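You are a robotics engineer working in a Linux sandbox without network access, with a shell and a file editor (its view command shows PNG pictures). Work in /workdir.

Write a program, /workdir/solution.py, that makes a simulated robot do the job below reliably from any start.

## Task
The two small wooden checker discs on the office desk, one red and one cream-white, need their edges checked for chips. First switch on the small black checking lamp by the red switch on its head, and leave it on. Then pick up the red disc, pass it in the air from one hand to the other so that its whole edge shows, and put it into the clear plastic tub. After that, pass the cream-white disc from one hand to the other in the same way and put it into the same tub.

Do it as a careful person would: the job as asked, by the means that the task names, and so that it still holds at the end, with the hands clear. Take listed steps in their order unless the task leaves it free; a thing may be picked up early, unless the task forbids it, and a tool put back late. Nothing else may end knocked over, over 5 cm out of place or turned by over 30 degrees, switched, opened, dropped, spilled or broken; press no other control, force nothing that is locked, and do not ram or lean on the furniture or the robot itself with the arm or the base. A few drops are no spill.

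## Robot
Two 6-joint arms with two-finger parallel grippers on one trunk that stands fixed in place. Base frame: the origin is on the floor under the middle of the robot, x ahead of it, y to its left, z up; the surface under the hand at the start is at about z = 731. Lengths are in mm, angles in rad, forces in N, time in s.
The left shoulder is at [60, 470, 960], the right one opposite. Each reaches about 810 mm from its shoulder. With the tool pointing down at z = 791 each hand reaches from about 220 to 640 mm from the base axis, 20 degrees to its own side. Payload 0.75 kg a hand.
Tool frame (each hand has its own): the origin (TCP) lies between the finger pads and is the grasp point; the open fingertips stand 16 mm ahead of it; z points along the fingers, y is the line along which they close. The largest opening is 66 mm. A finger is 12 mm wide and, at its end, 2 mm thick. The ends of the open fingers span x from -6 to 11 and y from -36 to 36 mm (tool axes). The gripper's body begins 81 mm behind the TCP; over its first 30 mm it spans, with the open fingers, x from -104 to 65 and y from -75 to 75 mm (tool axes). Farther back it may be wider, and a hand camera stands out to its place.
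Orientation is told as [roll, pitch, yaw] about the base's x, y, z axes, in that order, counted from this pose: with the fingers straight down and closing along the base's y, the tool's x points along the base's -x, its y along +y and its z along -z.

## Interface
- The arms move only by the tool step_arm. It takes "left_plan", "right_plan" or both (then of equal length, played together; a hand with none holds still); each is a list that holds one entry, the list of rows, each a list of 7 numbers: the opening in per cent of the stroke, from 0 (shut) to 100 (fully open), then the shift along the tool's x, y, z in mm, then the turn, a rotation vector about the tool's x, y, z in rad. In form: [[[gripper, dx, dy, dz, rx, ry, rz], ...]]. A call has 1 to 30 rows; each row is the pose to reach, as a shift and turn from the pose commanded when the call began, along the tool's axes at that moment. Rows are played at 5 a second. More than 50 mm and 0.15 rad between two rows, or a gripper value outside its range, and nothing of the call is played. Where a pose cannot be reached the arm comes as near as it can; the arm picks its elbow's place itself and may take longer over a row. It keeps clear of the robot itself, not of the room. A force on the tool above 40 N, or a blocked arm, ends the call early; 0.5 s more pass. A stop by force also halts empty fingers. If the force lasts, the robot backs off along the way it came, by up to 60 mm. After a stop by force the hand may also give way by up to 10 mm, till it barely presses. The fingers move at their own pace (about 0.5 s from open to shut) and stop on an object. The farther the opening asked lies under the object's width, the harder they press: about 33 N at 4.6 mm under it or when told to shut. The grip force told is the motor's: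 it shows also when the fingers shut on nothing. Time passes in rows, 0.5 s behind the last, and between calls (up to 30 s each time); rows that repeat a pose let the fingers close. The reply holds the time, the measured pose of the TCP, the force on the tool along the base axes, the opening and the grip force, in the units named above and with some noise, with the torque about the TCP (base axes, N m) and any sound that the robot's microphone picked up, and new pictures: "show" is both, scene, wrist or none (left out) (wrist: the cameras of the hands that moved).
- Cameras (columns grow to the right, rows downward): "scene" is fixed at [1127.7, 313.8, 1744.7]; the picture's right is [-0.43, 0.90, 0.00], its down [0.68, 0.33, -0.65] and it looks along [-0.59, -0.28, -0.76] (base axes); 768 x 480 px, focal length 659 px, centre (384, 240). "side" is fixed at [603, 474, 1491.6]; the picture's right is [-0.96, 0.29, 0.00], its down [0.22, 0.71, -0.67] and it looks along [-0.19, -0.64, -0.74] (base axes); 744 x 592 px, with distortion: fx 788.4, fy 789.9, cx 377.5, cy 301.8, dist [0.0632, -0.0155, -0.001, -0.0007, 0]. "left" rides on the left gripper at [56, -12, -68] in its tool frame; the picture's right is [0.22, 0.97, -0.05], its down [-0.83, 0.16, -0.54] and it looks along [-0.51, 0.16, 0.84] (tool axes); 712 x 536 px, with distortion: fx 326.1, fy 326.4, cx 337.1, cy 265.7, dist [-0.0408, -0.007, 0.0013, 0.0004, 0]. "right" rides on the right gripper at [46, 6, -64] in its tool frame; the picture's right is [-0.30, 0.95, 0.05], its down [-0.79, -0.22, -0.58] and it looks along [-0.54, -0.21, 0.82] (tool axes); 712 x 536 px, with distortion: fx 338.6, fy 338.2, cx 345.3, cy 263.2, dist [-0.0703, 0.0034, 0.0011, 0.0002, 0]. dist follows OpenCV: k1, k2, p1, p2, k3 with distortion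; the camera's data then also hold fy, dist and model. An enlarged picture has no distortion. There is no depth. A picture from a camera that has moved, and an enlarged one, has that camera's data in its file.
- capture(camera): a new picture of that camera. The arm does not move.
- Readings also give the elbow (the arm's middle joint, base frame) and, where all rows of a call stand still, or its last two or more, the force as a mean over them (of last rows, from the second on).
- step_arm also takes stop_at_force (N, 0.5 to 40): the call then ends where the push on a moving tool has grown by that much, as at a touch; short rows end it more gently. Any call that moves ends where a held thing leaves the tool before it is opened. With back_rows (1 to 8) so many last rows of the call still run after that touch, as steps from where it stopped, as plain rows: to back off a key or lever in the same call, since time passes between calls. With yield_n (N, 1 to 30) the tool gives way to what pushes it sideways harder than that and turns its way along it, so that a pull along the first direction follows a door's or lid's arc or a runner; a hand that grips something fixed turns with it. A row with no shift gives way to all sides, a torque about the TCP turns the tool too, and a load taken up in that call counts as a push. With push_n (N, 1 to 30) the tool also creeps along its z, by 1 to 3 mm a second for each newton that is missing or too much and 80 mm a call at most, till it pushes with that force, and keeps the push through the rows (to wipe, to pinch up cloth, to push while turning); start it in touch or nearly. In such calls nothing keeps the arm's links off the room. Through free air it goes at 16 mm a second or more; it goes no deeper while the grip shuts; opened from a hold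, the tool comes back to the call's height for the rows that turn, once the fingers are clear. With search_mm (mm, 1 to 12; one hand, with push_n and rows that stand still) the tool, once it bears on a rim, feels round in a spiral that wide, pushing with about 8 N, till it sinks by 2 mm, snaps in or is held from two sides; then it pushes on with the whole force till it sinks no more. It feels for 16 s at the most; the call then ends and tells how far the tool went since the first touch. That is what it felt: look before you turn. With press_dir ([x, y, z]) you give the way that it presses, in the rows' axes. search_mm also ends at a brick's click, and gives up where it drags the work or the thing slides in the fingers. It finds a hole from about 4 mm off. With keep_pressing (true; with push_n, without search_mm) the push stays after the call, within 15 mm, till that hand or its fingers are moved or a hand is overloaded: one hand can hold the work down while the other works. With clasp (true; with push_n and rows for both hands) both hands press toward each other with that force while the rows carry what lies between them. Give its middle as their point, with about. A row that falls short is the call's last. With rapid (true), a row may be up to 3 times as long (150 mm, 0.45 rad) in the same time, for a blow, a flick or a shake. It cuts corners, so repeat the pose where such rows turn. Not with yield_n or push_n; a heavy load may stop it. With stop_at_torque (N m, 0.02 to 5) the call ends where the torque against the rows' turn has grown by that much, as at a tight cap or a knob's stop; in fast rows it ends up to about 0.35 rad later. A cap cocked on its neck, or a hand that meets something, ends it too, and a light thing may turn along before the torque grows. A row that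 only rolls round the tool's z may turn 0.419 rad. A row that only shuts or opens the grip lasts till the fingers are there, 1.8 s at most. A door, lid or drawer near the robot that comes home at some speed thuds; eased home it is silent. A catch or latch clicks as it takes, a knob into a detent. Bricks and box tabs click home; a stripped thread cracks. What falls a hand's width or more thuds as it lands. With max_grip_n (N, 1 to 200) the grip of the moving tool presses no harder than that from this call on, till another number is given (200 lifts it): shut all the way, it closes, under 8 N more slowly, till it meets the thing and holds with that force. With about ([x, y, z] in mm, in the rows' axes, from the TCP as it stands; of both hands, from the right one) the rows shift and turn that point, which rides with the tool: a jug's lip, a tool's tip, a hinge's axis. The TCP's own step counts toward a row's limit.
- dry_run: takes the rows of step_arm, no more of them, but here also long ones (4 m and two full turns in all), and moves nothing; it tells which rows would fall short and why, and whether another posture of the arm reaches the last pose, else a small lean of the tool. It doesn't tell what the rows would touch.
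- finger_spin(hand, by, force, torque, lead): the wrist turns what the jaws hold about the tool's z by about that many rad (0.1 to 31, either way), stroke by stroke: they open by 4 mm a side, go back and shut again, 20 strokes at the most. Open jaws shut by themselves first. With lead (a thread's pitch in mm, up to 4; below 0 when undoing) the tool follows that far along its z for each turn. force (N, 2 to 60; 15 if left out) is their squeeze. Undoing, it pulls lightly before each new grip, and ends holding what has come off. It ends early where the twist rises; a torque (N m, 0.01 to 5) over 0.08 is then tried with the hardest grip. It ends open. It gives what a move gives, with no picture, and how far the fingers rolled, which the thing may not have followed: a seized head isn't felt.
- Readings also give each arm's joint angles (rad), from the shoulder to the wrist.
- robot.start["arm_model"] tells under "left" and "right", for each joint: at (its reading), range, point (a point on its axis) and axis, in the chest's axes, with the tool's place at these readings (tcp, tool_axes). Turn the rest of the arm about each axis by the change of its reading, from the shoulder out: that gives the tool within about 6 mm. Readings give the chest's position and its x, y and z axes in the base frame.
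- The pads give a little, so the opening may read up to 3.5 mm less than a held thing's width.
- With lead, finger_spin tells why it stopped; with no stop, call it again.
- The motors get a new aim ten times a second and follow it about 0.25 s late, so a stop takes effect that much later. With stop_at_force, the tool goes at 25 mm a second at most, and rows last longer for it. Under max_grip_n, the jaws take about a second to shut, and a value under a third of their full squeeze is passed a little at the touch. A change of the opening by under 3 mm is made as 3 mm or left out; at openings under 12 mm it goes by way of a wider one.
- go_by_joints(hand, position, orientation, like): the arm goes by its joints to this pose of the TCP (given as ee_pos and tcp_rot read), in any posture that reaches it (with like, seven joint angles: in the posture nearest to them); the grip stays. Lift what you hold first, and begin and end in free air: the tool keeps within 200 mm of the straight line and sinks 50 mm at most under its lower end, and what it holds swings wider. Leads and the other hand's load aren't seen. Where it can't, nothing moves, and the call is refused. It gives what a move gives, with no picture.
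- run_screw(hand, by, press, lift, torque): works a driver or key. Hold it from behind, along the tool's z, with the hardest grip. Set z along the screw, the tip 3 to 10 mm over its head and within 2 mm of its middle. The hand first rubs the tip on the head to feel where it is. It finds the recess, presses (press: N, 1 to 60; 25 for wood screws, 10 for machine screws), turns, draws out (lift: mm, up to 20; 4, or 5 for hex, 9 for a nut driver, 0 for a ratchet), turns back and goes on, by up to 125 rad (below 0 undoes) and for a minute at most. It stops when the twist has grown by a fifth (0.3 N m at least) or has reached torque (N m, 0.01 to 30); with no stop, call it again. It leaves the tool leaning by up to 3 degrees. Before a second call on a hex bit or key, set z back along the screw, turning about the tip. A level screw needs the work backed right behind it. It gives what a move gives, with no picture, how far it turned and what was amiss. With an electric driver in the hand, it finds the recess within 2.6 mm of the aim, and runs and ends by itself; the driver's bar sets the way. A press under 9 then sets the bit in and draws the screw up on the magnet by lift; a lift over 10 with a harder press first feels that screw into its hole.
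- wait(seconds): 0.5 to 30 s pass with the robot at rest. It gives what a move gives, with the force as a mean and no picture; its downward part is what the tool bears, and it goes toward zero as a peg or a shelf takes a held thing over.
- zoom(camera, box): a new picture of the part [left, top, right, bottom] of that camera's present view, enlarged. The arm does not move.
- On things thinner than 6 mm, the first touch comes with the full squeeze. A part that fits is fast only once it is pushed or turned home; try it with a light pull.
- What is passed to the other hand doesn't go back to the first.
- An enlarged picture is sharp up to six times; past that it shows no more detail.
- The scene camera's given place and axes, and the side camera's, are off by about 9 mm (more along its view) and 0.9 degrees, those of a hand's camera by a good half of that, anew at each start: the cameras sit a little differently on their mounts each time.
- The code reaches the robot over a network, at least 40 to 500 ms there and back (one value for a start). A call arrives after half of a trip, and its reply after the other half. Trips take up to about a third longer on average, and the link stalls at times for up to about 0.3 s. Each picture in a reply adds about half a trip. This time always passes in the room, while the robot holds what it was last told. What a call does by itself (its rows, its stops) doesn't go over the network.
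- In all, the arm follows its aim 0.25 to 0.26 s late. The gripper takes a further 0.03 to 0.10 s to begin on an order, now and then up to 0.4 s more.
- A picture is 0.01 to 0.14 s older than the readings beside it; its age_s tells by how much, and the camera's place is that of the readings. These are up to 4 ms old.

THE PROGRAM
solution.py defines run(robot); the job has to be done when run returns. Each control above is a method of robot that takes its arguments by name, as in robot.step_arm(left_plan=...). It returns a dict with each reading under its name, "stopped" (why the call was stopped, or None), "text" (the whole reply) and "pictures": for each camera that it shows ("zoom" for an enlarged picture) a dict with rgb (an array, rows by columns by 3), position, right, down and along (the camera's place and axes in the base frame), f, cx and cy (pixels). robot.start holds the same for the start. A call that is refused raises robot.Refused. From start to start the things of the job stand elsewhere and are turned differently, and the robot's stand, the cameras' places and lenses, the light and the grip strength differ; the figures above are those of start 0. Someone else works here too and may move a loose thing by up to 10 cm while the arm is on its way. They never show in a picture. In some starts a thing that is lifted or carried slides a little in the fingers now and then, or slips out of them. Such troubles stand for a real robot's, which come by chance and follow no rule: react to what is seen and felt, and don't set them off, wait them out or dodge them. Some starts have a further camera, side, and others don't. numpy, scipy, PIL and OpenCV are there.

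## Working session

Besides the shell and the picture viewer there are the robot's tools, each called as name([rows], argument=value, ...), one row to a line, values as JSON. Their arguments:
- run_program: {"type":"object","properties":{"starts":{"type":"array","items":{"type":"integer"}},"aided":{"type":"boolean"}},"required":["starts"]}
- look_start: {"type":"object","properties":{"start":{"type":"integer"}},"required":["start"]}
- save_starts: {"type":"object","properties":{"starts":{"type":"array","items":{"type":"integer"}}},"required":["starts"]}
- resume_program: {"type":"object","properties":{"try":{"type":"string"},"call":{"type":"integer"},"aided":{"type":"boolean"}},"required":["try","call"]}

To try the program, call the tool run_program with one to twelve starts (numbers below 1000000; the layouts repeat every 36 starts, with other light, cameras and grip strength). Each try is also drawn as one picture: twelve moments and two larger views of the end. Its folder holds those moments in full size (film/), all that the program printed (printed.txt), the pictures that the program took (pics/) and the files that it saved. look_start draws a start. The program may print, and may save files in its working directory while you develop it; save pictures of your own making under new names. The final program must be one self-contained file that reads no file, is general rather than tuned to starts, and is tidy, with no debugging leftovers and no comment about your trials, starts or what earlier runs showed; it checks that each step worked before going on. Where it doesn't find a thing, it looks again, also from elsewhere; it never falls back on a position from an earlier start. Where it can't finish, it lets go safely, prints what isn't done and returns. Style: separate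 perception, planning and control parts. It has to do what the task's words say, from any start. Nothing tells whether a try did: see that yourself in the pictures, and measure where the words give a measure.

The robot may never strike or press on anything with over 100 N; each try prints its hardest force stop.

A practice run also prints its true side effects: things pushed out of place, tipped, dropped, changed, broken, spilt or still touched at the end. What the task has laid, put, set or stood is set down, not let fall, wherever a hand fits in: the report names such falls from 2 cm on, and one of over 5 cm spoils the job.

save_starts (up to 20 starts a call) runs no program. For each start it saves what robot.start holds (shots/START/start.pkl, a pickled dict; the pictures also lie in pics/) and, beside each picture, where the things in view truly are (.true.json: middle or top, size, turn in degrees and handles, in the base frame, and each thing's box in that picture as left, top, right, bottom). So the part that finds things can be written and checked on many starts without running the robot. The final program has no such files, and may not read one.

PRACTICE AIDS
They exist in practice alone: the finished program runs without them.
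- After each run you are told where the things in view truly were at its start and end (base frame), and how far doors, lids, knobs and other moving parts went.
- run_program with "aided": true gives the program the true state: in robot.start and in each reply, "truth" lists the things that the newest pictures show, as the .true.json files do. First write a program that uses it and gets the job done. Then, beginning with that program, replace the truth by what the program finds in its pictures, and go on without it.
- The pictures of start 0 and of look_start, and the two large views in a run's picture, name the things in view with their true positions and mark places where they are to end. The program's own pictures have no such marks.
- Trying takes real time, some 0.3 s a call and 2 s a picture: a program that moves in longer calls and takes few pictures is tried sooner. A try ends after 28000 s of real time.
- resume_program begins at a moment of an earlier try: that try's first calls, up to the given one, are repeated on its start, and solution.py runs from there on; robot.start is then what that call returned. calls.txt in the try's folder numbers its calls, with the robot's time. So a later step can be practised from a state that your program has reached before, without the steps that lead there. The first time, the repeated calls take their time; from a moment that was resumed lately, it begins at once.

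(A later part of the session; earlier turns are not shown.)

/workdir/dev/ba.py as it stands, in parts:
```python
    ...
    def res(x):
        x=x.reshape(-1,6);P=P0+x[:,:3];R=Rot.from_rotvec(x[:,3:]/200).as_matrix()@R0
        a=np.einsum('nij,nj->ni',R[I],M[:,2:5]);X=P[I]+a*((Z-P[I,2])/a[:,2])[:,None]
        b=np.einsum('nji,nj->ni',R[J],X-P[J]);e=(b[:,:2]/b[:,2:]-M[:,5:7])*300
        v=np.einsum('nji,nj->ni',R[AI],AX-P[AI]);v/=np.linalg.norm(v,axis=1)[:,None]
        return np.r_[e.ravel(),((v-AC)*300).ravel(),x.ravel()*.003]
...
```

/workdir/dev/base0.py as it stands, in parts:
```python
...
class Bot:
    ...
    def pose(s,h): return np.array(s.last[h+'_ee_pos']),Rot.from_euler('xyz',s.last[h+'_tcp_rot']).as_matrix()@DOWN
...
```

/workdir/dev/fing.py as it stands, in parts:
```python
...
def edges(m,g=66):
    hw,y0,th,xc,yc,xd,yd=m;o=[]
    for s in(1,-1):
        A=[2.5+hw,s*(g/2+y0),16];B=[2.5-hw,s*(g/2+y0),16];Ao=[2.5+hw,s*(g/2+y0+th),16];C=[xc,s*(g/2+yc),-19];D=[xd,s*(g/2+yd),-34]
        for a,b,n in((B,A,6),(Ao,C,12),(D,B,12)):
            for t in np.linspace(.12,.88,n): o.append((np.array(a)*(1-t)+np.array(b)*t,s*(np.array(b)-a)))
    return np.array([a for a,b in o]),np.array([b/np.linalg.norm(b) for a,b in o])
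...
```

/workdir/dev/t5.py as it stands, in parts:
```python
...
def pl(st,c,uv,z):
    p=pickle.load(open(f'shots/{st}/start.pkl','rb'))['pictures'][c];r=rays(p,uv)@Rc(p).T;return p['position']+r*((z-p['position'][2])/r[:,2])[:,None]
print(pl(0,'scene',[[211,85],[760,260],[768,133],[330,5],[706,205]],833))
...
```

```bash
cd /workdir; cat > dev/p0_geometry.py <<'E'
"""Switch on the checking lamp, then pass each checker disc from hand to hand and put it into the tub.

The parts, in order: geometry, models, perception, planning, control and the job itself.
Lengths are in mm and angles in rad.
"""
import itertools
from collections import namedtuple

import cv2
import numpy as np
from scipy.ndimage import map_coordinates
from scipy.spatial import ConvexHull
from scipy.spatial.distance import cdist
from scipy.spatial.transform import Rotation


class StepFailed(Exception):
    """A step of the job did not work."""


# ======================================================================================
# Geometry
# ======================================================================================

UP = np.array([0.0, 0.0, 1.0])


def unit(v):
    return v / (np.linalg.norm(v, axis=-1, keepdims=True) + 1e-12)


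def heading(v):
    return np.arctan2(v[1], v[0])


def level(v):
    return np.array([v[0], v[1], 0.0])


def turn(rotation_vector):
    return cv2.Rodrigues(np.asarray(rotation_vector, float))[0]


def turn_vector(axes):
    return Rotation.from_matrix(axes).as_rotvec()


def about_y(angle):
    c, s = np.cos(angle), np.sin(angle)
    return np.array([[c, 0, s], [0, 1, 0], [-s, 0, c]])


def about_z(angle):
    c, s = np.cos(angle), np.sin(angle)
    return np.array([[c, -s, 0], [s, c, 0], [0, 0, 1]])


def ring(radius, z, count=32):
    angles = np.arange(count) * 2 * np.pi / count
    return np.c_[radius * np.cos(angles), radius * np.sin(angles), np.full(count, z)]


def corners(x, y, z):
    return np.array(list(itertools.product(x, y, z)), float)


class Pose:
    """A position and the three axes (as columns) of a frame."""

    def __init__(self, position, axes=np.eye(3)):
        self.position = np.asarray(position, float)
        self.axes = axes

    def __matmul__(self, other):
        return Pose(self.place(other.position), self.axes @ other.axes)

    def inverse(self):
        return Pose(-self.position @ self.axes, self.axes.T)

    def place(self, local_points):
        return np.asarray(local_points) @ self.axes.T + self.position

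    def local(self, points):
        return (np.asarray(points) - self.position) @ self.axes

    def shifted(self, shift):
        return Pose(self.position + shift, self.axes)

    def toward(self, other, share):
        """The pose that lies this share of the way to the other one."""
        axes = self.axes @ turn(share * turn_vector(self.axes.T @ other.axes))
        return Pose(self.position + share * (other.position - self.position), axes)


class Convex:
    """A convex body, as the planes that bound it."""

    def __init__(self, points):
        planes = np.unique(ConvexHull(points).equations.round(6), axis=0)
        self.normals, self.offsets = planes[:, :3], planes[:, 3]

    def hides(self, eye, points):
        """Which of the points lie in or behind the body, seen from the eye."""
        outside = self.normals @ eye + self.offsets
        rate = (points - eye) @ self.normals.T + 1e-9
        crossing = -outside / rate
        enter = np.where(rate < 0, crossing, 0).max(axis=1)
        leave = np.where(rate > 0, crossing, 1).min(axis=1)
        return np.maximum(enter, 0) < np.minimum(leave, 1)


def robust_fit(residuals, guess, prior, spread, widths):
    """Least squares with a Gaussian prior; at each step, residuals beyond that width count less."""
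    x = np.array(guess, float)
    spread = np.asarray(spread, float)
    for width in widths:
        r = residuals(x)
        slopes = np.array([(residuals(x + step) - r) * 1e3 for step in np.diag(spread * 1e-3)])
        weighted = slopes / (1 + (r / width) ** 2)
        x -= spread * np.linalg.solve(weighted @ slopes.T + np.eye(len(x)), weighted @ r + (x - prior) / spread)
    return x


# ======================================================================================
# Models of the robot and of the things
# ======================================================================================

HANDS = ("left", "right")
OTHER = {"left": "right", "right": "left"}
SHOULDER = {"left": np.array([60.0, 470.0, 960.0]), "right": np.array([60.0, -470.0, 960.0])}
MIRROR = {"left": np.array([-1, 1, 1, -1, 1, -1]), "right": np.ones(6)}
UPPER_ARM = np.array([60.0, 0.0, 300.0])
FOREARM = 300.0
WRIST_TO_TCP = 199.8
STRAIGHT_ELBOW = np.arctan2(UPPER_ARM[0], UPPER_ARM[2])
JOINT_MIN = np.array([-2.9, -1.6, STRAIGHT_ELBOW + 0.14, -2.95, -1.75, -2.95])
JOINT_MAX = np.array([2.9, 1.19, 3.0, 2.95, 2.1, 2.95])
POINTING_DOWN = np.diag([-1.0, 1.0, -1.0])
FULL_GAP = 66.0
FINGERTIP = np.array([3.2, 0.0, 15.6])
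TIP_HALF_WIDTH = 4.75
NOMINAL_DESK_Z = 731.0


def arm_links(hand, joints):
    """Elbow, wrist and tool pose of the ideal arm."""
    q = joints * MIRROR[hand]
    waist = about_z(q[0])
    elbow = SHOULDER[hand] + waist @ about_y(q[1]) @ UPPER_ARM
    forearm = waist @ about_y(q[1] + q[2])
    wrist = elbow + forearm[:, 2] * FOREARM
    axes = forearm @ about_z(q[3]) @ about_y(q[4]) @ about_z(q[5])
    return elbow, wrist, Pose(wrist + axes[:, 2] * WRIST_TO_TCP, axes)


def ideal_tool(hand, joints):
    return arm_links(hand, joints)[2]


def ideal_joints(hand, tool):
    """The ideal arm's postures (elbow up, wrist either way) for a tool pose; none if out of reach."""
    wrist = tool.place([0, 0, -WRIST_TO_TCP]) - SHOULDER[hand]
    span, upper = np.linalg.norm(wrist), np.linalg.norm(UPPER_ARM)
    if not 100 < span < upper + FOREARM:
        return []
    waist = heading(wrist)
    shoulder = (np.arctan2(np.hypot(wrist[0], wrist[1]), wrist[2]) - STRAIGHT_ELBOW
                - np.arccos((upper ** 2 + span ** 2 - FOREARM ** 2) / (2 * upper * span)))
    elbow = STRAIGHT_ELBOW + np.arccos((span ** 2 - upper ** 2 - FOREARM ** 2) / (2 * upper * FOREARM))
    m = (about_z(waist) @ about_y(shoulder + elbow)).T @ tool.axes
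    bend = np.arccos(np.clip(m[2, 2], -1, 1))
    return [MIRROR[hand] * [waist, shoulder, elbow, np.arctan2(s * m[1, 2], s * m[0, 2]),
                            s * bend, np.arctan2(s * m[2, 1], -s * m[2, 0])] for s in (1, -1)]


def tool_axes(azimuth, tilt, roll=0.0):
    """Fingers tilted from straight down toward the azimuth; without roll the camera is underneath."""
    return about_z(azimuth) @ about_y(np.pi - tilt) @ about_z(roll)


def tool_with_tip_at(point, axes):
    return Pose(point - axes @ FINGERTIP, axes)


def finger_section(gap, side, depth):
    """A finger's corners at this depth behind its tip: inner and outer on the camera's side, then opposite."""
    near = FINGERTIP[0] + TIP_HALF_WIDTH + 0.2 * depth + 0.6 * np.clip(depth - 42, 0, 20)
    far = FINGERTIP[0] - TIP_HALF_WIDTH - 0.362 * depth
    inner = gap / 2 - 0.3 + 0.099 * depth
    outer = gap / 2 + 2.2 + 0.437 * min(depth, 55)
    z = FINGERTIP[2] - depth
    return np.array([[x, side * y, z] for x in (near, far) for y in (inner, outer)])


def finger_bodies(tool, gap):
    return [Convex(tool.place(np.vstack([finger_section(gap, side, depth) for depth in depths])))
            for side in (1, -1) for depths in ((0, 42), (42, 62, 95))]


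def box_distance(points, x, y, z):
    low, high = np.array([x, y, z], float).T
    beyond = np.maximum(low - points, points - high)
    return np.linalg.norm(np.maximum(beyond, 0), axis=-1) + np.minimum(beyond.max(axis=-1), 0)


class Disc:
    """A checker; its frame lies in its middle, with z along its axis."""

    RADIUS = 16.3
    THICKNESS = 9.0

    def __init__(self, colour, pose, radius=RADIUS):
        self.colour, self.pose, self.radius = colour, pose, radius
        self.position = pose.position

    def at(self, pose):
        return Disc(self.colour, pose, self.radius)

    def points(self, count=32):
        return self.pose.place(np.vstack([ring(self.radius, side * self.THICKNESS / 2, count) for side in (1, -1)]))

    def distance(self, points):
        p = self.pose.local(points)
        flat = np.c_[np.hypot(p[:, 0], p[:, 1]), np.zeros(len(p)), p[:, 2]]
        return box_distance(flat, (-self.radius, self.radius), (-99, 99), (-self.THICKNESS / 2, self.THICKNESS / 2))


class Tub:
    """The tub, a hollow cone; its position is the middle of its foot."""

    def __init__(self, position, scale=1.025):
        self.position, self.scale = np.asarray(position, float), scale
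        self.rim_radius, self.foot_radius, self.height = 50.0 * scale, 41.0 * scale, 66.3 * scale
        self.floor_z = self.position[2] + 2.0

    def rim(self, count=48):
        return self.position + ring(self.rim_radius, self.height, count)

    def foot(self, count=48):
        return self.position + ring(self.foot_radius, 0.0, count)

    def contains(self, point):
        offset = point - self.position
        return np.hypot(offset[0], offset[1]) < self.foot_radius and offset[2] < self.height

    def distance(self, points):
        """Distance from the wall."""
        p = points - self.position
        section = np.c_[np.hypot(p[:, 0], p[:, 1]) - self.foot_radius + 1, p[:, 2]]
        wall = np.array([self.rim_radius - self.foot_radius, self.height])
        share = np.clip(section @ wall / (wall @ wall), 0, 1)
        return np.linalg.norm(section - share[:, None] * wall, axis=1) - 1


class Lamp:
    """The checking lamp; its frame lies in the switch's pivot, with x out of the head's face and z up."""

    PIVOT_HEIGHT = 152.0
    BASE = ((-75, 92), (-164, 28), (-152, -133))
    BACK = ((-75, -45), (-164, 28), (-152, 0))
    HEAD = ((-75, 0), (-164, 28), (-24, 18))
    PARTS = (BASE, BACK, HEAD)
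    LEVER = ((5.0, 29.0), (-7.0, 7.0), (-3.5, 3.5))
    OFF, ON = np.radians(-25), np.radians(25)

    def __init__(self, pivot, facing, lever_angle=OFF):
        self.pose = Pose(pivot, about_z(facing))
        self.position, self.facing, self.lever_angle = self.pose.position, facing, lever_angle

    def lever(self, angle):
        return self.pose @ Pose(np.zeros(3), about_y(-angle))

    def lever_points(self):
        """The lever's red part, a box with rounded edges."""
        box = corners(*self.LEVER)
        inward = 1.2 * np.sign(box.mean(axis=0) - box)
        return self.lever(self.lever_angle).place(np.vstack([box + inward * (1 - axis) for axis in np.eye(3)]))

    def part_points(self):
        return [self.pose.place(corners(*part)) for part in self.PARTS]

    def distance(self, points):
        p = self.pose.local(points)
        return np.min([box_distance(p, *part) for part in self.PARTS], axis=0)

    def lever_distance(self, points):
        return box_distance(self.lever(self.lever_angle).local(points), *self.LEVER)


class ArmModel:
    """Where a tool and its camera truly are at given joint readings.

    The errors are the joints' offsets, a shift of the whole arm, and a shift and a turn of the camera on its mount.
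    """

    SPREAD = np.r_[0.025, 0.01, 0.012, 0.04, 0.04, 0.045, 18, 10, 8, 5, 4, 6, 0.006, 0.006, 0.006]

    def __init__(self, hand, given_mount, errors=np.zeros(15)):
        self.hand, self.given_mount, self.errors = hand, given_mount, errors
        self.offsets, self.shift = errors[:6], errors[6:9]
        self.mount = Pose(given_mount.position + errors[9:12], turn(errors[12:]) @ given_mount.axes)

    def with_errors(self, errors):
        return ArmModel(self.hand, self.given_mount, errors)

    def links(self, joints):
        elbow, wrist, tool = arm_links(self.hand, joints + self.offsets)
        return elbow + self.shift, wrist + self.shift, tool.shifted(self.shift)

    def tool(self, joints):
        return self.links(joints)[2]

    def camera(self, joints):
        return self.tool(joints) @ self.mount

    def joints(self, tool, near=np.zeros(6)):
        """The readings that put the tool there, nearest to the given ones; None if out of reach."""
        postures = [q - self.offsets for q in ideal_joints(self.hand, tool.shifted(-self.shift))]
        allowed = [q for q in postures if (q > JOINT_MIN).all() and (q < JOINT_MAX).all()]
        return min(allowed, key=lambda q: np.abs(q - near).sum(), default=None)


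E
cat > dev/p1_vision.py <<'E'
# ======================================================================================
# Perception: pictures and outlines
# ======================================================================================

def redness(rgb):
    return (rgb[..., 0] - np.maximum(rgb[..., 1], rgb[..., 2])) / (rgb[..., 0] + 15)


FEATURES = {
    "red": lambda rgb: (rgb[..., 0] - 1.5 * rgb[..., 1]) / 150,
    "white": lambda rgb: rgb[..., 1] / 150,
    "dark": lambda rgb: -np.log(rgb[..., 0] + 15),
    "pale": lambda rgb: np.log(rgb[..., 2] + 30),
    "neutral": lambda rgb: 3 * (rgb[..., 2] - rgb[..., 0]) / (rgb[..., 2] + rgb[..., 0] + 30),
}


def given_pose(picture):
    axes = np.array([picture["right"], picture["down"], picture["along"]]).T
    return Pose(picture["position"], Rotation.from_matrix(axes).as_matrix())


class View:
    """A picture with its camera; from a hand's camera also with that arm's joints and finger gap."""

    def __init__(self, picture, hand=None, joints=None, gap=None):
        self.rgb = np.ascontiguousarray(picture["rgb"], np.uint8)
        self.pose = given_pose(picture)
        self.focal = np.array([picture["f"], picture.get("fy", picture["f"])], float)
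        self.centre = np.array([picture["cx"], picture["cy"]], float) - 0.5
        self.distortion = np.array(picture.get("dist", np.zeros(5)), float)
        self.size = np.array(self.rgb.shape[1::-1])
        self.hand, self.joints, self.gap = hand, joints, gap
        self.occluders = []
        self._features = {}

    def project(self, points, pose=None):
        """Pixels of the points; those far outside the field of view land far outside the picture."""
        p = (pose or self.pose).local(points)
        depth = np.maximum(p[..., 2], 1e-3)
        x, y = p[..., 0] / depth, p[..., 1] / depth
        k1, k2, p1, p2, k3 = self.distortion
        r2 = np.minimum(x * x + y * y, 3.5)
        radial = 1 + r2 * (k1 + r2 * (k2 + r2 * k3)) + (r2 < 3.5) * 2 * (p1 * y + p2 * x)
        bent = np.stack([x * radial + p2 * r2, y * radial + p1 * r2], axis=-1)
        return np.clip(bent * self.focal + self.centre, -1e4, 1e4)

    def local_rays(self, pixels):
        flat = ((np.asarray(pixels, float) - self.centre) / self.focal).reshape(-1, 1, 2)
        flat = cv2.undistortPointsIter(flat, np.eye(3), self.distortion, None, None, (cv2.TERM_CRITERIA_COUNT, 20, 0))
        return unit(np.c_[flat.reshape(-1, 2), np.ones(len(flat))])

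    def on_level(self, pixel, z):
        """The point at this height that the pixel shows; None if the ray does not get there."""
        ray = self.pose.axes @ self.local_rays(pixel)[0]
        length = (z - self.pose.position[2]) / (ray[2] + 1e-9)
        return self.pose.position + ray * length if 20 < length < 3000 else None

    def inside(self, pixels, border=3):
        return ((pixels > border) & (pixels < self.size - 1 - border)).all(axis=-1)

    def shows(self, points, occluders=()):
        seen = self.inside(self.project(points))
        for body in [*self.occluders, *occluders]:
            seen &= ~body.hides(self.pose.position, points)
        return seen

    def pixels_per_mm(self, point):
        return self.focal[0] / max(self.pose.local(point)[2], 1.0)

    def feature(self, name):
        if name not in self._features:
            self._features[name] = FEATURES[name](cv2.GaussianBlur(self.rgb.astype(np.float32), (0, 0), 0.8))
        return self._features[name]

    def forget_features(self):
        self._features.clear()


def sample(image, pixels):
    return map_coordinates(image, [pixels[..., 1], pixels[..., 0]], order=1, mode="nearest")


def contrast(image, pixels, normals, reach=1.5):
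    """How much higher the image is just inside an outline than just outside it."""
    return sample(image, pixels - reach * normals) - sample(image, pixels + reach * normals)


def find_edges(image, pixels, normals, reach):
    """The steepest fall of the image along each outward normal: its offset in pixels and its height."""
    offsets = np.arange(-reach, reach + 0.01, 0.25)
    steps = contrast(image, pixels[:, None] + offsets[:, None] * normals[:, None], normals[:, None], 1.0)
    best = (steps * (1 - 0.3 * (offsets / reach) ** 2)).argmax(axis=1)
    return offsets[best], steps[np.arange(len(best)), best]


class Outline:
    """Even samples of the visible outline of a convex body in a view."""

    COUNT = 48

    def __init__(self, view, points, occluders=()):
        projected = view.project(points)
        hull = cv2.convexHull(projected.astype(np.float32), returnPoints=False).ravel()
        sides = projected[np.roll(hull, -1)] - projected[hull]
        lengths = np.linalg.norm(sides, axis=1) + 1e-9
        along = (np.arange(self.COUNT) + 0.5) / self.COUNT * lengths.sum()
        side = np.searchsorted(lengths.cumsum(), along)
        rest = (lengths.cumsum()[side] - along) / lengths[side]
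        mix = np.zeros((self.COUNT, len(points)))
        mix[np.arange(self.COUNT), hull[side]] += rest
        mix[np.arange(self.COUNT), np.roll(hull, -1)[side]] += 1 - rest
        seen = view.shows(mix @ points, occluders) & (view.pose.local(points)[:, 2].min() > 15)
        self.view, self.mix = view, mix[seen]
        self.pixels = view.project(self.mix @ points)
        self.normals = unit(np.c_[sides[side, 1], -sides[side, 0]])[seen]

    def lock(self, feature, reach, least):
        """Keep the samples that have an edge of at least this height within reach, and move them onto it."""
        if len(self.mix):
            offsets, heights = find_edges(self.view.feature(feature), self.pixels, self.normals, reach)
            found = (heights > least) & (np.abs(offsets) < reach)
            self.pixels = (self.pixels + offsets[:, None] * self.normals)[found]
            self.mix, self.normals = self.mix[found], self.normals[found]
        return self

    def misfit(self, points):
        return ((self.view.project(self.mix @ points) - self.pixels) * self.normals).sum(axis=1)


OutlineFit = namedtuple("OutlineFit", "values visible matched")


def fit_outlines(views, bodies, guess, spread, feature, least, reaches, occluders=()):
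    """Adjust the values until the convex bodies(values) lie on the edges in the views.

    The reaches (mm) narrow the search for edges. The result also tells which share of the outlines was in view,
    and which share of that lies on an edge.
    """
    values = np.array(guess, float)
    for reach in reaches:
        outlines = [(index, Outline(view, body, occluders).lock(
                        feature, np.clip(reach * view.pixels_per_mm(body.mean(axis=0)), 2, 30), least))
                    for view in views for index, body in enumerate(bodies(values))]

        def misfit(trial, outlines=outlines):
            placed = bodies(trial)
            return np.concatenate([outline.misfit(placed[index]) for index, outline in outlines])

        values = robust_fit(misfit, values, guess, spread, (2 + 2 * reach, 1 + reach / 2, 1))
    outlines = [(body, Outline(view, body, occluders)) for view in views for body in bodies(values)]
    visible = sum(len(outline.mix) for _, outline in outlines)
    matched = sum(len(outline.lock(feature, 1.25 + 0.5 * outline.view.pixels_per_mm(body.mean(axis=0)), least).mix)
                  for body, outline in outlines)
    return OutlineFit(values, visible / (Outline.COUNT * len(outlines)), matched / max(visible, 1))


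# ======================================================================================
# Perception: calibration of the arms from their own pictures
# ======================================================================================

def finger_edges():
    """Points on the outline of the open fingers as their camera sees it, and the outline's directions there."""
    points, directions = [], []
    for side in (1, -1):
        tip = finger_section(FULL_GAP, side, 0)
        back, belly = finger_section(FULL_GAP, side, 35)[1], finger_section(FULL_GAP, side, 50)[2]
        for start, end, count in ((tip[2], tip[0], 6), (tip[1], back, 12), (belly, tip[2], 12)):
            points += [start + share * (end - start) for share in np.linspace(0.12, 0.88, count)]
            directions += [side * unit(end - start)] * count
    return np.array(points), np.array(directions)


class FingerSighting:
    """Where a hand's camera sees its open fingers, which fixes the camera's place on the hand."""

    def __init__(self, views, model):
        self.view = views[0]
        self.points, self.directions = finger_edges()
        image = np.mean([view.feature("dark") for view in views], axis=0)

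        def mount(values):
            return model.with_errors(np.r_[np.zeros(9), values]).mount

        def edge_strength(values):
            pixels, normals = self._outline(mount(values))
            return sum(np.clip(contrast(image, pixels, normals, reach), 0, 0.6).sum() for reach in (4, 10))

        steps = np.arange(-15.0, 16.0, 3.0)
        self.values = max((np.r_[shift, 0, 0, 0] for shift in itertools.product(steps, steps[1:-1], steps)),
                          key=edge_strength)
        for reach in (14, 7, 3):
            pixels, self.normals = self._outline(mount(self.values))
            offsets, heights = find_edges(image, pixels, self.normals, reach)
            self.pixels = pixels + offsets[:, None] * self.normals
            self.found = (heights > 0.1) & self.view.inside(self.pixels)
            self.values = robust_fit(lambda values: self.misfit(mount(values)), self.values, np.zeros(6),
                                     ArmModel.SPREAD[9:], (reach, reach / 3, 1))

    def _outline(self, mount):
        pixels = self.view.project(self.points, mount)
        along = unit(self.view.project(self.points + 0.1 * self.directions, mount) - pixels)
        return pixels, np.c_[along[:, 1], -along[:, 0]]

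    def misfit(self, mount):
        return ((self.view.project(self.points, mount) - self.pixels) * self.normals).sum(axis=1)[self.found]


class GrainMarks:
    """Recognisable spots of the desk's wood grain in a view, found in a plan of the desk at a pixel per mm."""

    HALF_SIDE = 300

    def __init__(self, view, middle, desk_z):
        self.view = view
        span = np.arange(-self.HALF_SIDE, self.HALF_SIDE, dtype=float)
        x, y = np.meshgrid(middle[0] + span, middle[1] + span)
        pixels = view.project(np.dstack([x, y, np.full_like(x, desk_z)])).astype(np.float32)
        blur = max(0.7, 0.45 * view.focal[0] / max(view.pose.position[2] - desk_z, 60))
        plan = cv2.remap(cv2.GaussianBlur(view.rgb, (0, 0), blur), pixels, None, cv2.INTER_LINEAR).astype(np.float32)
        warm = ((plan[..., 0] > 1.08 * plan[..., 2]) & (plan[..., 0] > 45)).astype(np.uint8)
        mask = cv2.erode(cv2.morphologyEx(warm, cv2.MORPH_CLOSE, np.ones((5, 5))), np.ones((13, 13)))
        light = np.log(plan.sum(axis=2) + 10)
        grain = np.clip((light - cv2.GaussianBlur(light, (0, 0), 8)) * 700 + 128, 0, 255).astype(np.uint8)
        spots, self.descriptors = cv2.SIFT_create(2500, contrastThreshold=0.01, edgeThreshold=15).detectAndCompute(
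            grain, mask)
        points = np.array([[*(spot.pt + middle[:2] - self.HALF_SIDE), desk_z] for spot in spots]).reshape(-1, 3)
        seen = view.shows(points)
        self.rays = unit(view.pose.local(points[seen]))
        self.descriptors = self.descriptors[seen] if len(spots) else None

    def on_desk(self, desk_z):
        rays = self.rays @ self.view.pose.axes.T
        return self.view.pose.position[:2] + rays[:, :2] * (desk_z - self.view.pose.position[2]) / rays[:, 2:]

    def shared_with(self, other, desk_z, slack):
        """Indices (own, other's) of up to 30 spots that both views show, no more than slack apart on the desk."""
        if min(len(self.rays), len(other.rays)) < 15:
            return [], []
        pairs = np.array([(best.queryIdx, best.trainIdx)
                          for best, second in cv2.BFMatcher().knnMatch(self.descriptors, other.descriptors, k=2)
                          if best.distance < 0.8 * second.distance], int).reshape(-1, 2)
        here, there = self.on_desk(desk_z)[pairs[:, 0]], other.on_desk(desk_z)[pairs[:, 1]]
        near = np.linalg.norm(here - there, axis=1) < slack
        if near.sum() < 12:
            return [], []
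        _, agree = cv2.findHomography(here[near], there[near], cv2.RANSAC, 1.5)
        pairs = pairs[near][agree.ravel() > 0]
        if len(pairs) < 12:
            return [], []
        return pairs[::len(pairs) // 30 + 1].T


class Calibration:
    """Finds both arms' errors and the desk's height by making all hand views of the wood grain agree."""

    def __init__(self, given_mounts):
        self.models = {hand: ArmModel(hand, given_mounts[hand]) for hand in HANDS}
        self.desk_z = NOMINAL_DESK_Z
        self.fingers, self.marks, self.links = {}, [], []
        self.survey_size = 0

    def place(self, view):
        """Give a hand view the camera's true pose and the fingers that stand in its way."""
        model = self.models[view.hand]
        view.pose = model.camera(view.joints)
        view.occluders = finger_bodies(model.tool(view.joints).shifted(-unit(view.pose.axes[:, 1])), view.gap - 1)
        return view

    def survey(self, views, middle):
        """Calibrate from views with open fingers; tells for each hand how many matched spots bear the result out."""
        for hand in HANDS:
            own = [view for view in views if view.hand == hand]
            self.fingers[hand] = FingerSighting(own, self.models[hand])
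            self.models[hand] = self.models[hand].with_errors(np.r_[np.zeros(9), self.fingers[hand].values])
        self.marks = [GrainMarks(self.place(view), middle, self.desk_z) for view in views]
        self.survey_size = len(views)
        for slack, widths in ((110, (40, 20, 10, 5, 3, 2, 1, 1)), (8, (3, 2, 1, 1))):
            self.links = []
            for first, second in itertools.combinations(range(len(views)), 2):
                self._link(second, first, slack)
            self._solve(widths)
        return {hand: self._support(hand) for hand in HANDS}

    def refine(self, view, middle):
        """Take in a further view, so that the models hold best where the hand now works."""
        self.marks.append(GrainMarks(self.place(view), middle, self.desk_z))
        for index in range(self.survey_size):
            self._link(len(self.marks) - 1, index, 10)
        self._solve((3, 1, 1))

    def _link(self, first, second, slack):
        own, others = self.marks[first].shared_with(self.marks[second], self.desk_z, slack)
        self.links += [(first, second, *self.marks[first].rays[a], *self.marks[second].rays[b])
                       for a, b in zip(own, others)]

    def _link_misfit(self, links, models, desk_z):
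        """By how much (about in pixels) the second view of each spot misses where the first one puts it."""
        cameras = [models[marks.view.hand].camera(marks.view.joints) for marks in self.marks]
        eyes, axes = np.array([c.position for c in cameras]), np.array([c.axes for c in cameras])
        first, second = links[:, 0].astype(int), links[:, 1].astype(int)
        rays = np.einsum("nij,nj->ni", axes[first], links[:, 2:5])
        spots = eyes[first] + rays * ((desk_z - eyes[first, 2]) / rays[:, 2])[:, None]
        return 300 * (unit(spots - eyes[second]) - np.einsum("nij,nj->ni", axes[second], links[:, 5:8]))

    def _support(self, hand):
        links = np.array([link for link in self.links if self.marks[link[0]].view.hand == hand]).reshape(-1, 8)
        return int((np.linalg.norm(self._link_misfit(links, self.models, self.desk_z), axis=1) < 1.5).sum())

    def _solve(self, widths):
        links = np.array(self.links).reshape(-1, 8)

        def unpack(values):
            return {hand: self.models[hand].with_errors(errors)
                    for hand, errors in zip(HANDS, values[:-1].reshape(2, -1))}, values[-1]

        def misfit(values):
            models, desk_z = unpack(values)
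            parts = [0.5 * self._link_misfit(links, models, desk_z).ravel()]
            for hand, sighting in self.fingers.items():
                joints = sighting.view.joints
                parts.append(sighting.misfit(models[hand].mount))
                parts.append((models[hand].tool(joints).position - ideal_tool(hand, joints).position) / 5)
            return np.concatenate(parts)

        guess = np.r_[self.models["left"].errors, self.models["right"].errors, self.desk_z]
        prior = np.r_[np.zeros(len(guess) - 1), NOMINAL_DESK_Z]
        spread = np.r_[ArmModel.SPREAD, ArmModel.SPREAD, 10]
        models, self.desk_z = unpack(robust_fit(misfit, guess, prior, spread, widths))
        self.models.update(models)
        for marks in self.marks:
            self.place(marks.view)


E
cat > dev/p2_things.py <<'E'
# ======================================================================================
# Perception: the things of the job
# ======================================================================================

Blob = namedtuple("Blob", "pixel area")
Sighting = namedtuple("Sighting", "thing score")


def colour_blobs(view, colour):
    """Compact patches that are redder, or whiter, than what is round them."""
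    rgb = cv2.GaussianBlur(view.rgb.astype(np.float32), (0, 0), 0.8)
    if colour == "red":
        image, thresholds = redness(rgb), (0.62, 0.54, 0.47, 0.41, 0.35, 0.28)
    else:
        image, thresholds = rgb[..., :2].min(axis=2), (235, 220, 200, 180, 160, 135, 110, 90)
    blobs = []
    for threshold in thresholds:
        mask = cv2.morphologyEx((image > threshold).astype(np.uint8), cv2.MORPH_CLOSE, np.ones((3, 3)))
        for contour in cv2.findContours(mask, cv2.RETR_LIST, cv2.CHAIN_APPROX_SIMPLE)[0]:
            area = -cv2.contourArea(contour, oriented=True)
            if area < 8:
                continue
            moments = cv2.moments(cv2.convexHull(contour))
            pixel = np.array([moments["m10"], moments["m01"]]) / moments["m00"]
            if area > 0.7 * moments["m00"]:
                blobs.append(Blob(pixel, area + cv2.arcLength(contour, True) / 2))
    return blobs


def outline_area(view, points):
    return cv2.contourArea(cv2.convexHull(view.project(points).astype(np.float32))) + 1e-6


def within_reach(point):
    return point is not None and point[0] > 150 and min(
        np.linalg.norm(level(point - SHOULDER[hand])) for hand in HANDS) < 900


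def distinct(sightings, spacing):
    """The best sightings first, without those that repeat a better one."""
    kept = []
    for sighting in sorted(sightings, key=lambda s: -s.score):
        if all(np.linalg.norm(sighting.thing.position - k.thing.position) > spacing for k in kept):
            kept.append(sighting)
    return kept


def colour_share(view, disc, occluders=()):
    """Which share of the disc's visible part has the disc's colour."""
    points = disc.pose.place(np.vstack([ring(share * disc.radius, 0, 12) for share in (0.3, 0.55, 0.8)]))
    points = points[view.shows(points, occluders)]
    if len(points) < 6:
        return 0.0
    columns, rows = view.project(points).round().astype(int).T
    rgb = view.rgb[rows, columns].astype(float)
    if disc.colour == "red":
        return np.mean((redness(rgb) > 0.33) & (rgb[:, 1] - rgb[:, 2] < 0.3 * (rgb[:, 0] - rgb[:, 2])))
    return np.mean((rgb[:, 1] > 110) & (np.abs(rgb[:, 0] / (rgb[:, 1] + 1) - 1.04) < 0.2)
                   & (rgb[:, 2] > 0.55 * rgb[:, 1]))


def fit_lying_disc(views, disc, radius_spread, occluders=()):
    """Fit the place and the radius of a disc that lies flat."""
    def lying(values):
        return Disc(disc.colour, Pose([values[0], values[1], disc.position[2]]), values[2])

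    fit = fit_outlines(views, lambda values: [lying(values).points()], [*disc.position[:2], disc.radius],
                       (10, 10, radius_spread), disc.colour, 0.08, (7, 3, 1.5), occluders)
    found = lying(fit.values)
    plausible = fit.visible > 0.4 and abs(found.radius - Disc.RADIUS) < 3
    colour = np.mean([colour_share(view, found, occluders) for view in views])
    return Sighting(found, plausible * fit.matched * min(1.0, colour + 0.2))


def find_lying_discs(view, colour, surface_z, radius=None, occluders=()):
    """Discs of this colour that lie on a surface at this height, best first."""
    seeds = []
    for blob in colour_blobs(view, colour):
        middle = view.on_level(blob.pixel, surface_z + Disc.THICKNESS / 2)
        if within_reach(middle):
            disc = Disc(colour, Pose(middle), radius or Disc.RADIUS)
            fill = blob.area / outline_area(view, disc.points())
            if 0.4 < fill < 1.6:
                seeds.append(Sighting(disc, -abs(fill - 1)))
    sightings = [fit_lying_disc([view], seed.thing, 0.05 if radius else 1.5, occluders)
                 for seed in distinct(seeds, 6)[:12]]
    return distinct([s for s in sightings if s.score > 0.7], 15)


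E
cat > dev/t6.py <<'E'
import pickle,json,time
for f in('p0_geometry','p1_vision','p2_things'):exec(open(f'dev/{f}.py').read())
np.set_printoptions(precision=2,suppress=True,linewidth=200)
t=time.time()
for i in range(40):
    s=pickle.load(open(f'shots/{i}/start.pkl','rb'));T=[o for o in json.load(open(f'shots/{i}/pics/000_scene.true.json'))['things'] if o['name']=='checker'];o=str(i)
    for c in('scene','side'):
        v=View(s['pictures'][c])
        for col,tr in zip(('red','white'),T):
            o+=' | '+' '.join('%.2f/%d'%(x.score,np.linalg.norm(x.thing.position-tr['centre'])) for x in find_lying_discs(v,col,731))
    print(o)
print(time.time()-t)
E
python3 dev/t6.py
```

```text
0 | 1.00/16 | 1.00/15 0.73/392 | 1.00/2 | 1.00/3 0.87/823
1 | 1.00/17 | 0.90/12 0.83/441 | 1.00/7 | 1.00/7
2 | 1.00/6 | 1.00/6 0.73/506 | 1.00/20 | 1.00/17
3 | 1.00/14 0.81/134 | 1.00/8 | 1.00/17 | 1.00/16
4 | 1.00/15 | 1.00/15 0.75/264 | 1.00/7 | 1.00/8
5 | 1.00/15 | 1.00/11 | 1.00/11 | 1.00/7
6 | 1.00/6 | 1.00/5 0.71/544 | 1.00/21 | 1.00/18 0.83/415
7 | 1.00/19 | 1.00/23 | 1.00/17 | 1.00/17 0.75/711 0.73/485
8 | 1.00/7 | 1.00/6 0.82/409 | 1.00/19 0.85/374 | 1.00/14 0.90/850 0.80/1469 0.78/372
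9 | 1.00/9 | 1.00/13 0.72/490 | 1.00/2 | 1.00/4 0.85/166
10 | 1.00/26 | 1.00/24 | 1.00/5 | 1.00/4 0.77/377
11 | 1.00/13 | 1.00/19 1.00/749 0.83/466 | 1.00/12 | 1.00/11 1.00/1537 0.98/958
12 | 1.00/11 | 1.00/12 | 1.00/7 | 1.00/6
13 | 1.00/16 | 1.00/12 | 1.00/10 | 1.00/10 0.96/607 0.82/545
14 | 1.00/7 | 1.00/9 0.80/473 | 1.00/4 0.88/664 0.81/225 | 1.00/5 0.88/647
15 | 1.00/9 | 1.00/7 0.75/548 0.71/507 | 1.00/11 0.70/1015 | 1.00/11 0.88/684
16 | 1.00/16 | 1.00/14 | 1.00/8 | 1.00/8
17 | 1.00/17 | 1.00/24 | 1.00/31 | 1.00/21 0.88/669 0.75/296 0.71/722
18 | 1.00/14 | 1.00/18 0.81/1216 0.81/1143 0.73/681 | 1.00/7 0.79/298 | 1.00/7 0.94/895 0.88/664 0.81/963
19 | 1.00/8 | 1.00/7 0.83/702 0.79/1012 0.73/601 | 1.00/8 | 1.00/9
20 | 0.98/11 | 1.00/8 | 1.00/16 | 0.98/14 0.74/326
21 | 0.76/27 | 0.98/17 0.94/1214 0.94/718 | 1.00/15 | 0.98/660 0.96/16 0.87/383
22 | 1.00/27 | 1.00/25 0.81/554 | 1.00/7 | 1.00/6 0.81/468
23 | 1.00/55 | 1.00/469 | 1.00/9 | 1.00/16
24 | 1.00/7 0.84/205 | 1.00/8 | 1.00/36 | 1.00/37 0.88/714 0.77/341 0.71/917
25 | 1.00/12 | 1.00/12 0.73/434 0.71/508 | 1.00/18 0.85/746 | 1.00/12 1.00/787 0.98/937 0.94/731 0.85/953 0.75/497
26 | 1.00/15 | 1.00/13 | 1.00/10 | 1.00/10 0.93/755 0.83/397
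27 | 1.00/28 1.00/201 | 1.00/17 0.90/466 | 1.00/22 | 1.00/16 0.73/592
28 |  | 1.00/17 | 1.00/7 | 1.00/9 0.85/606 0.73/626
29 | 1.00/38 | 1.00/36 0.81/529 0.73/596 0.71/681 0.70/1278 | 1.00/28 | 1.00/29
30 | 1.00/55 | 1.00/49 |  | 1.00/11
31 | 1.00/17 | 1.00/16 | 1.00/24 | 1.00/22
32 | 1.00/20 | 1.00/17 0.96/594 | 1.00/10 | 1.00/9 0.83/1148
33 | 1.00/17 | 1.00/21 0.86/632 0.73/495 | 1.00/11 | 1.00/10 0.96/1245
34 | 1.00/2 | 1.00/4 | 1.00/8 | 1.00/12 0.98/1257 0.73/699
35 | 1.00/14 | 1.00/17 0.77/869 | 1.00/21 0.81/234 | 1.00/23
36 | 1.00/7 0.77/169 | 1.00/4 | 1.00/5 | 1.00/4 0.75/867
37 |  | 1.00/7 0.73/422 0.71/416 | 1.00/12 | 1.00/12
38 | 1.00/12 | 1.00/14 0.94/1082 0.79/1156 0.75/642 0.71/325 | 1.00/13 | 1.00/520 1.00/17 0.94/911 0.94/648 0.83/493
39 | 1.00/37 0.83/160 | 1.00/18 | 1.00/3 | 1.00/3
8.347267150878906
```

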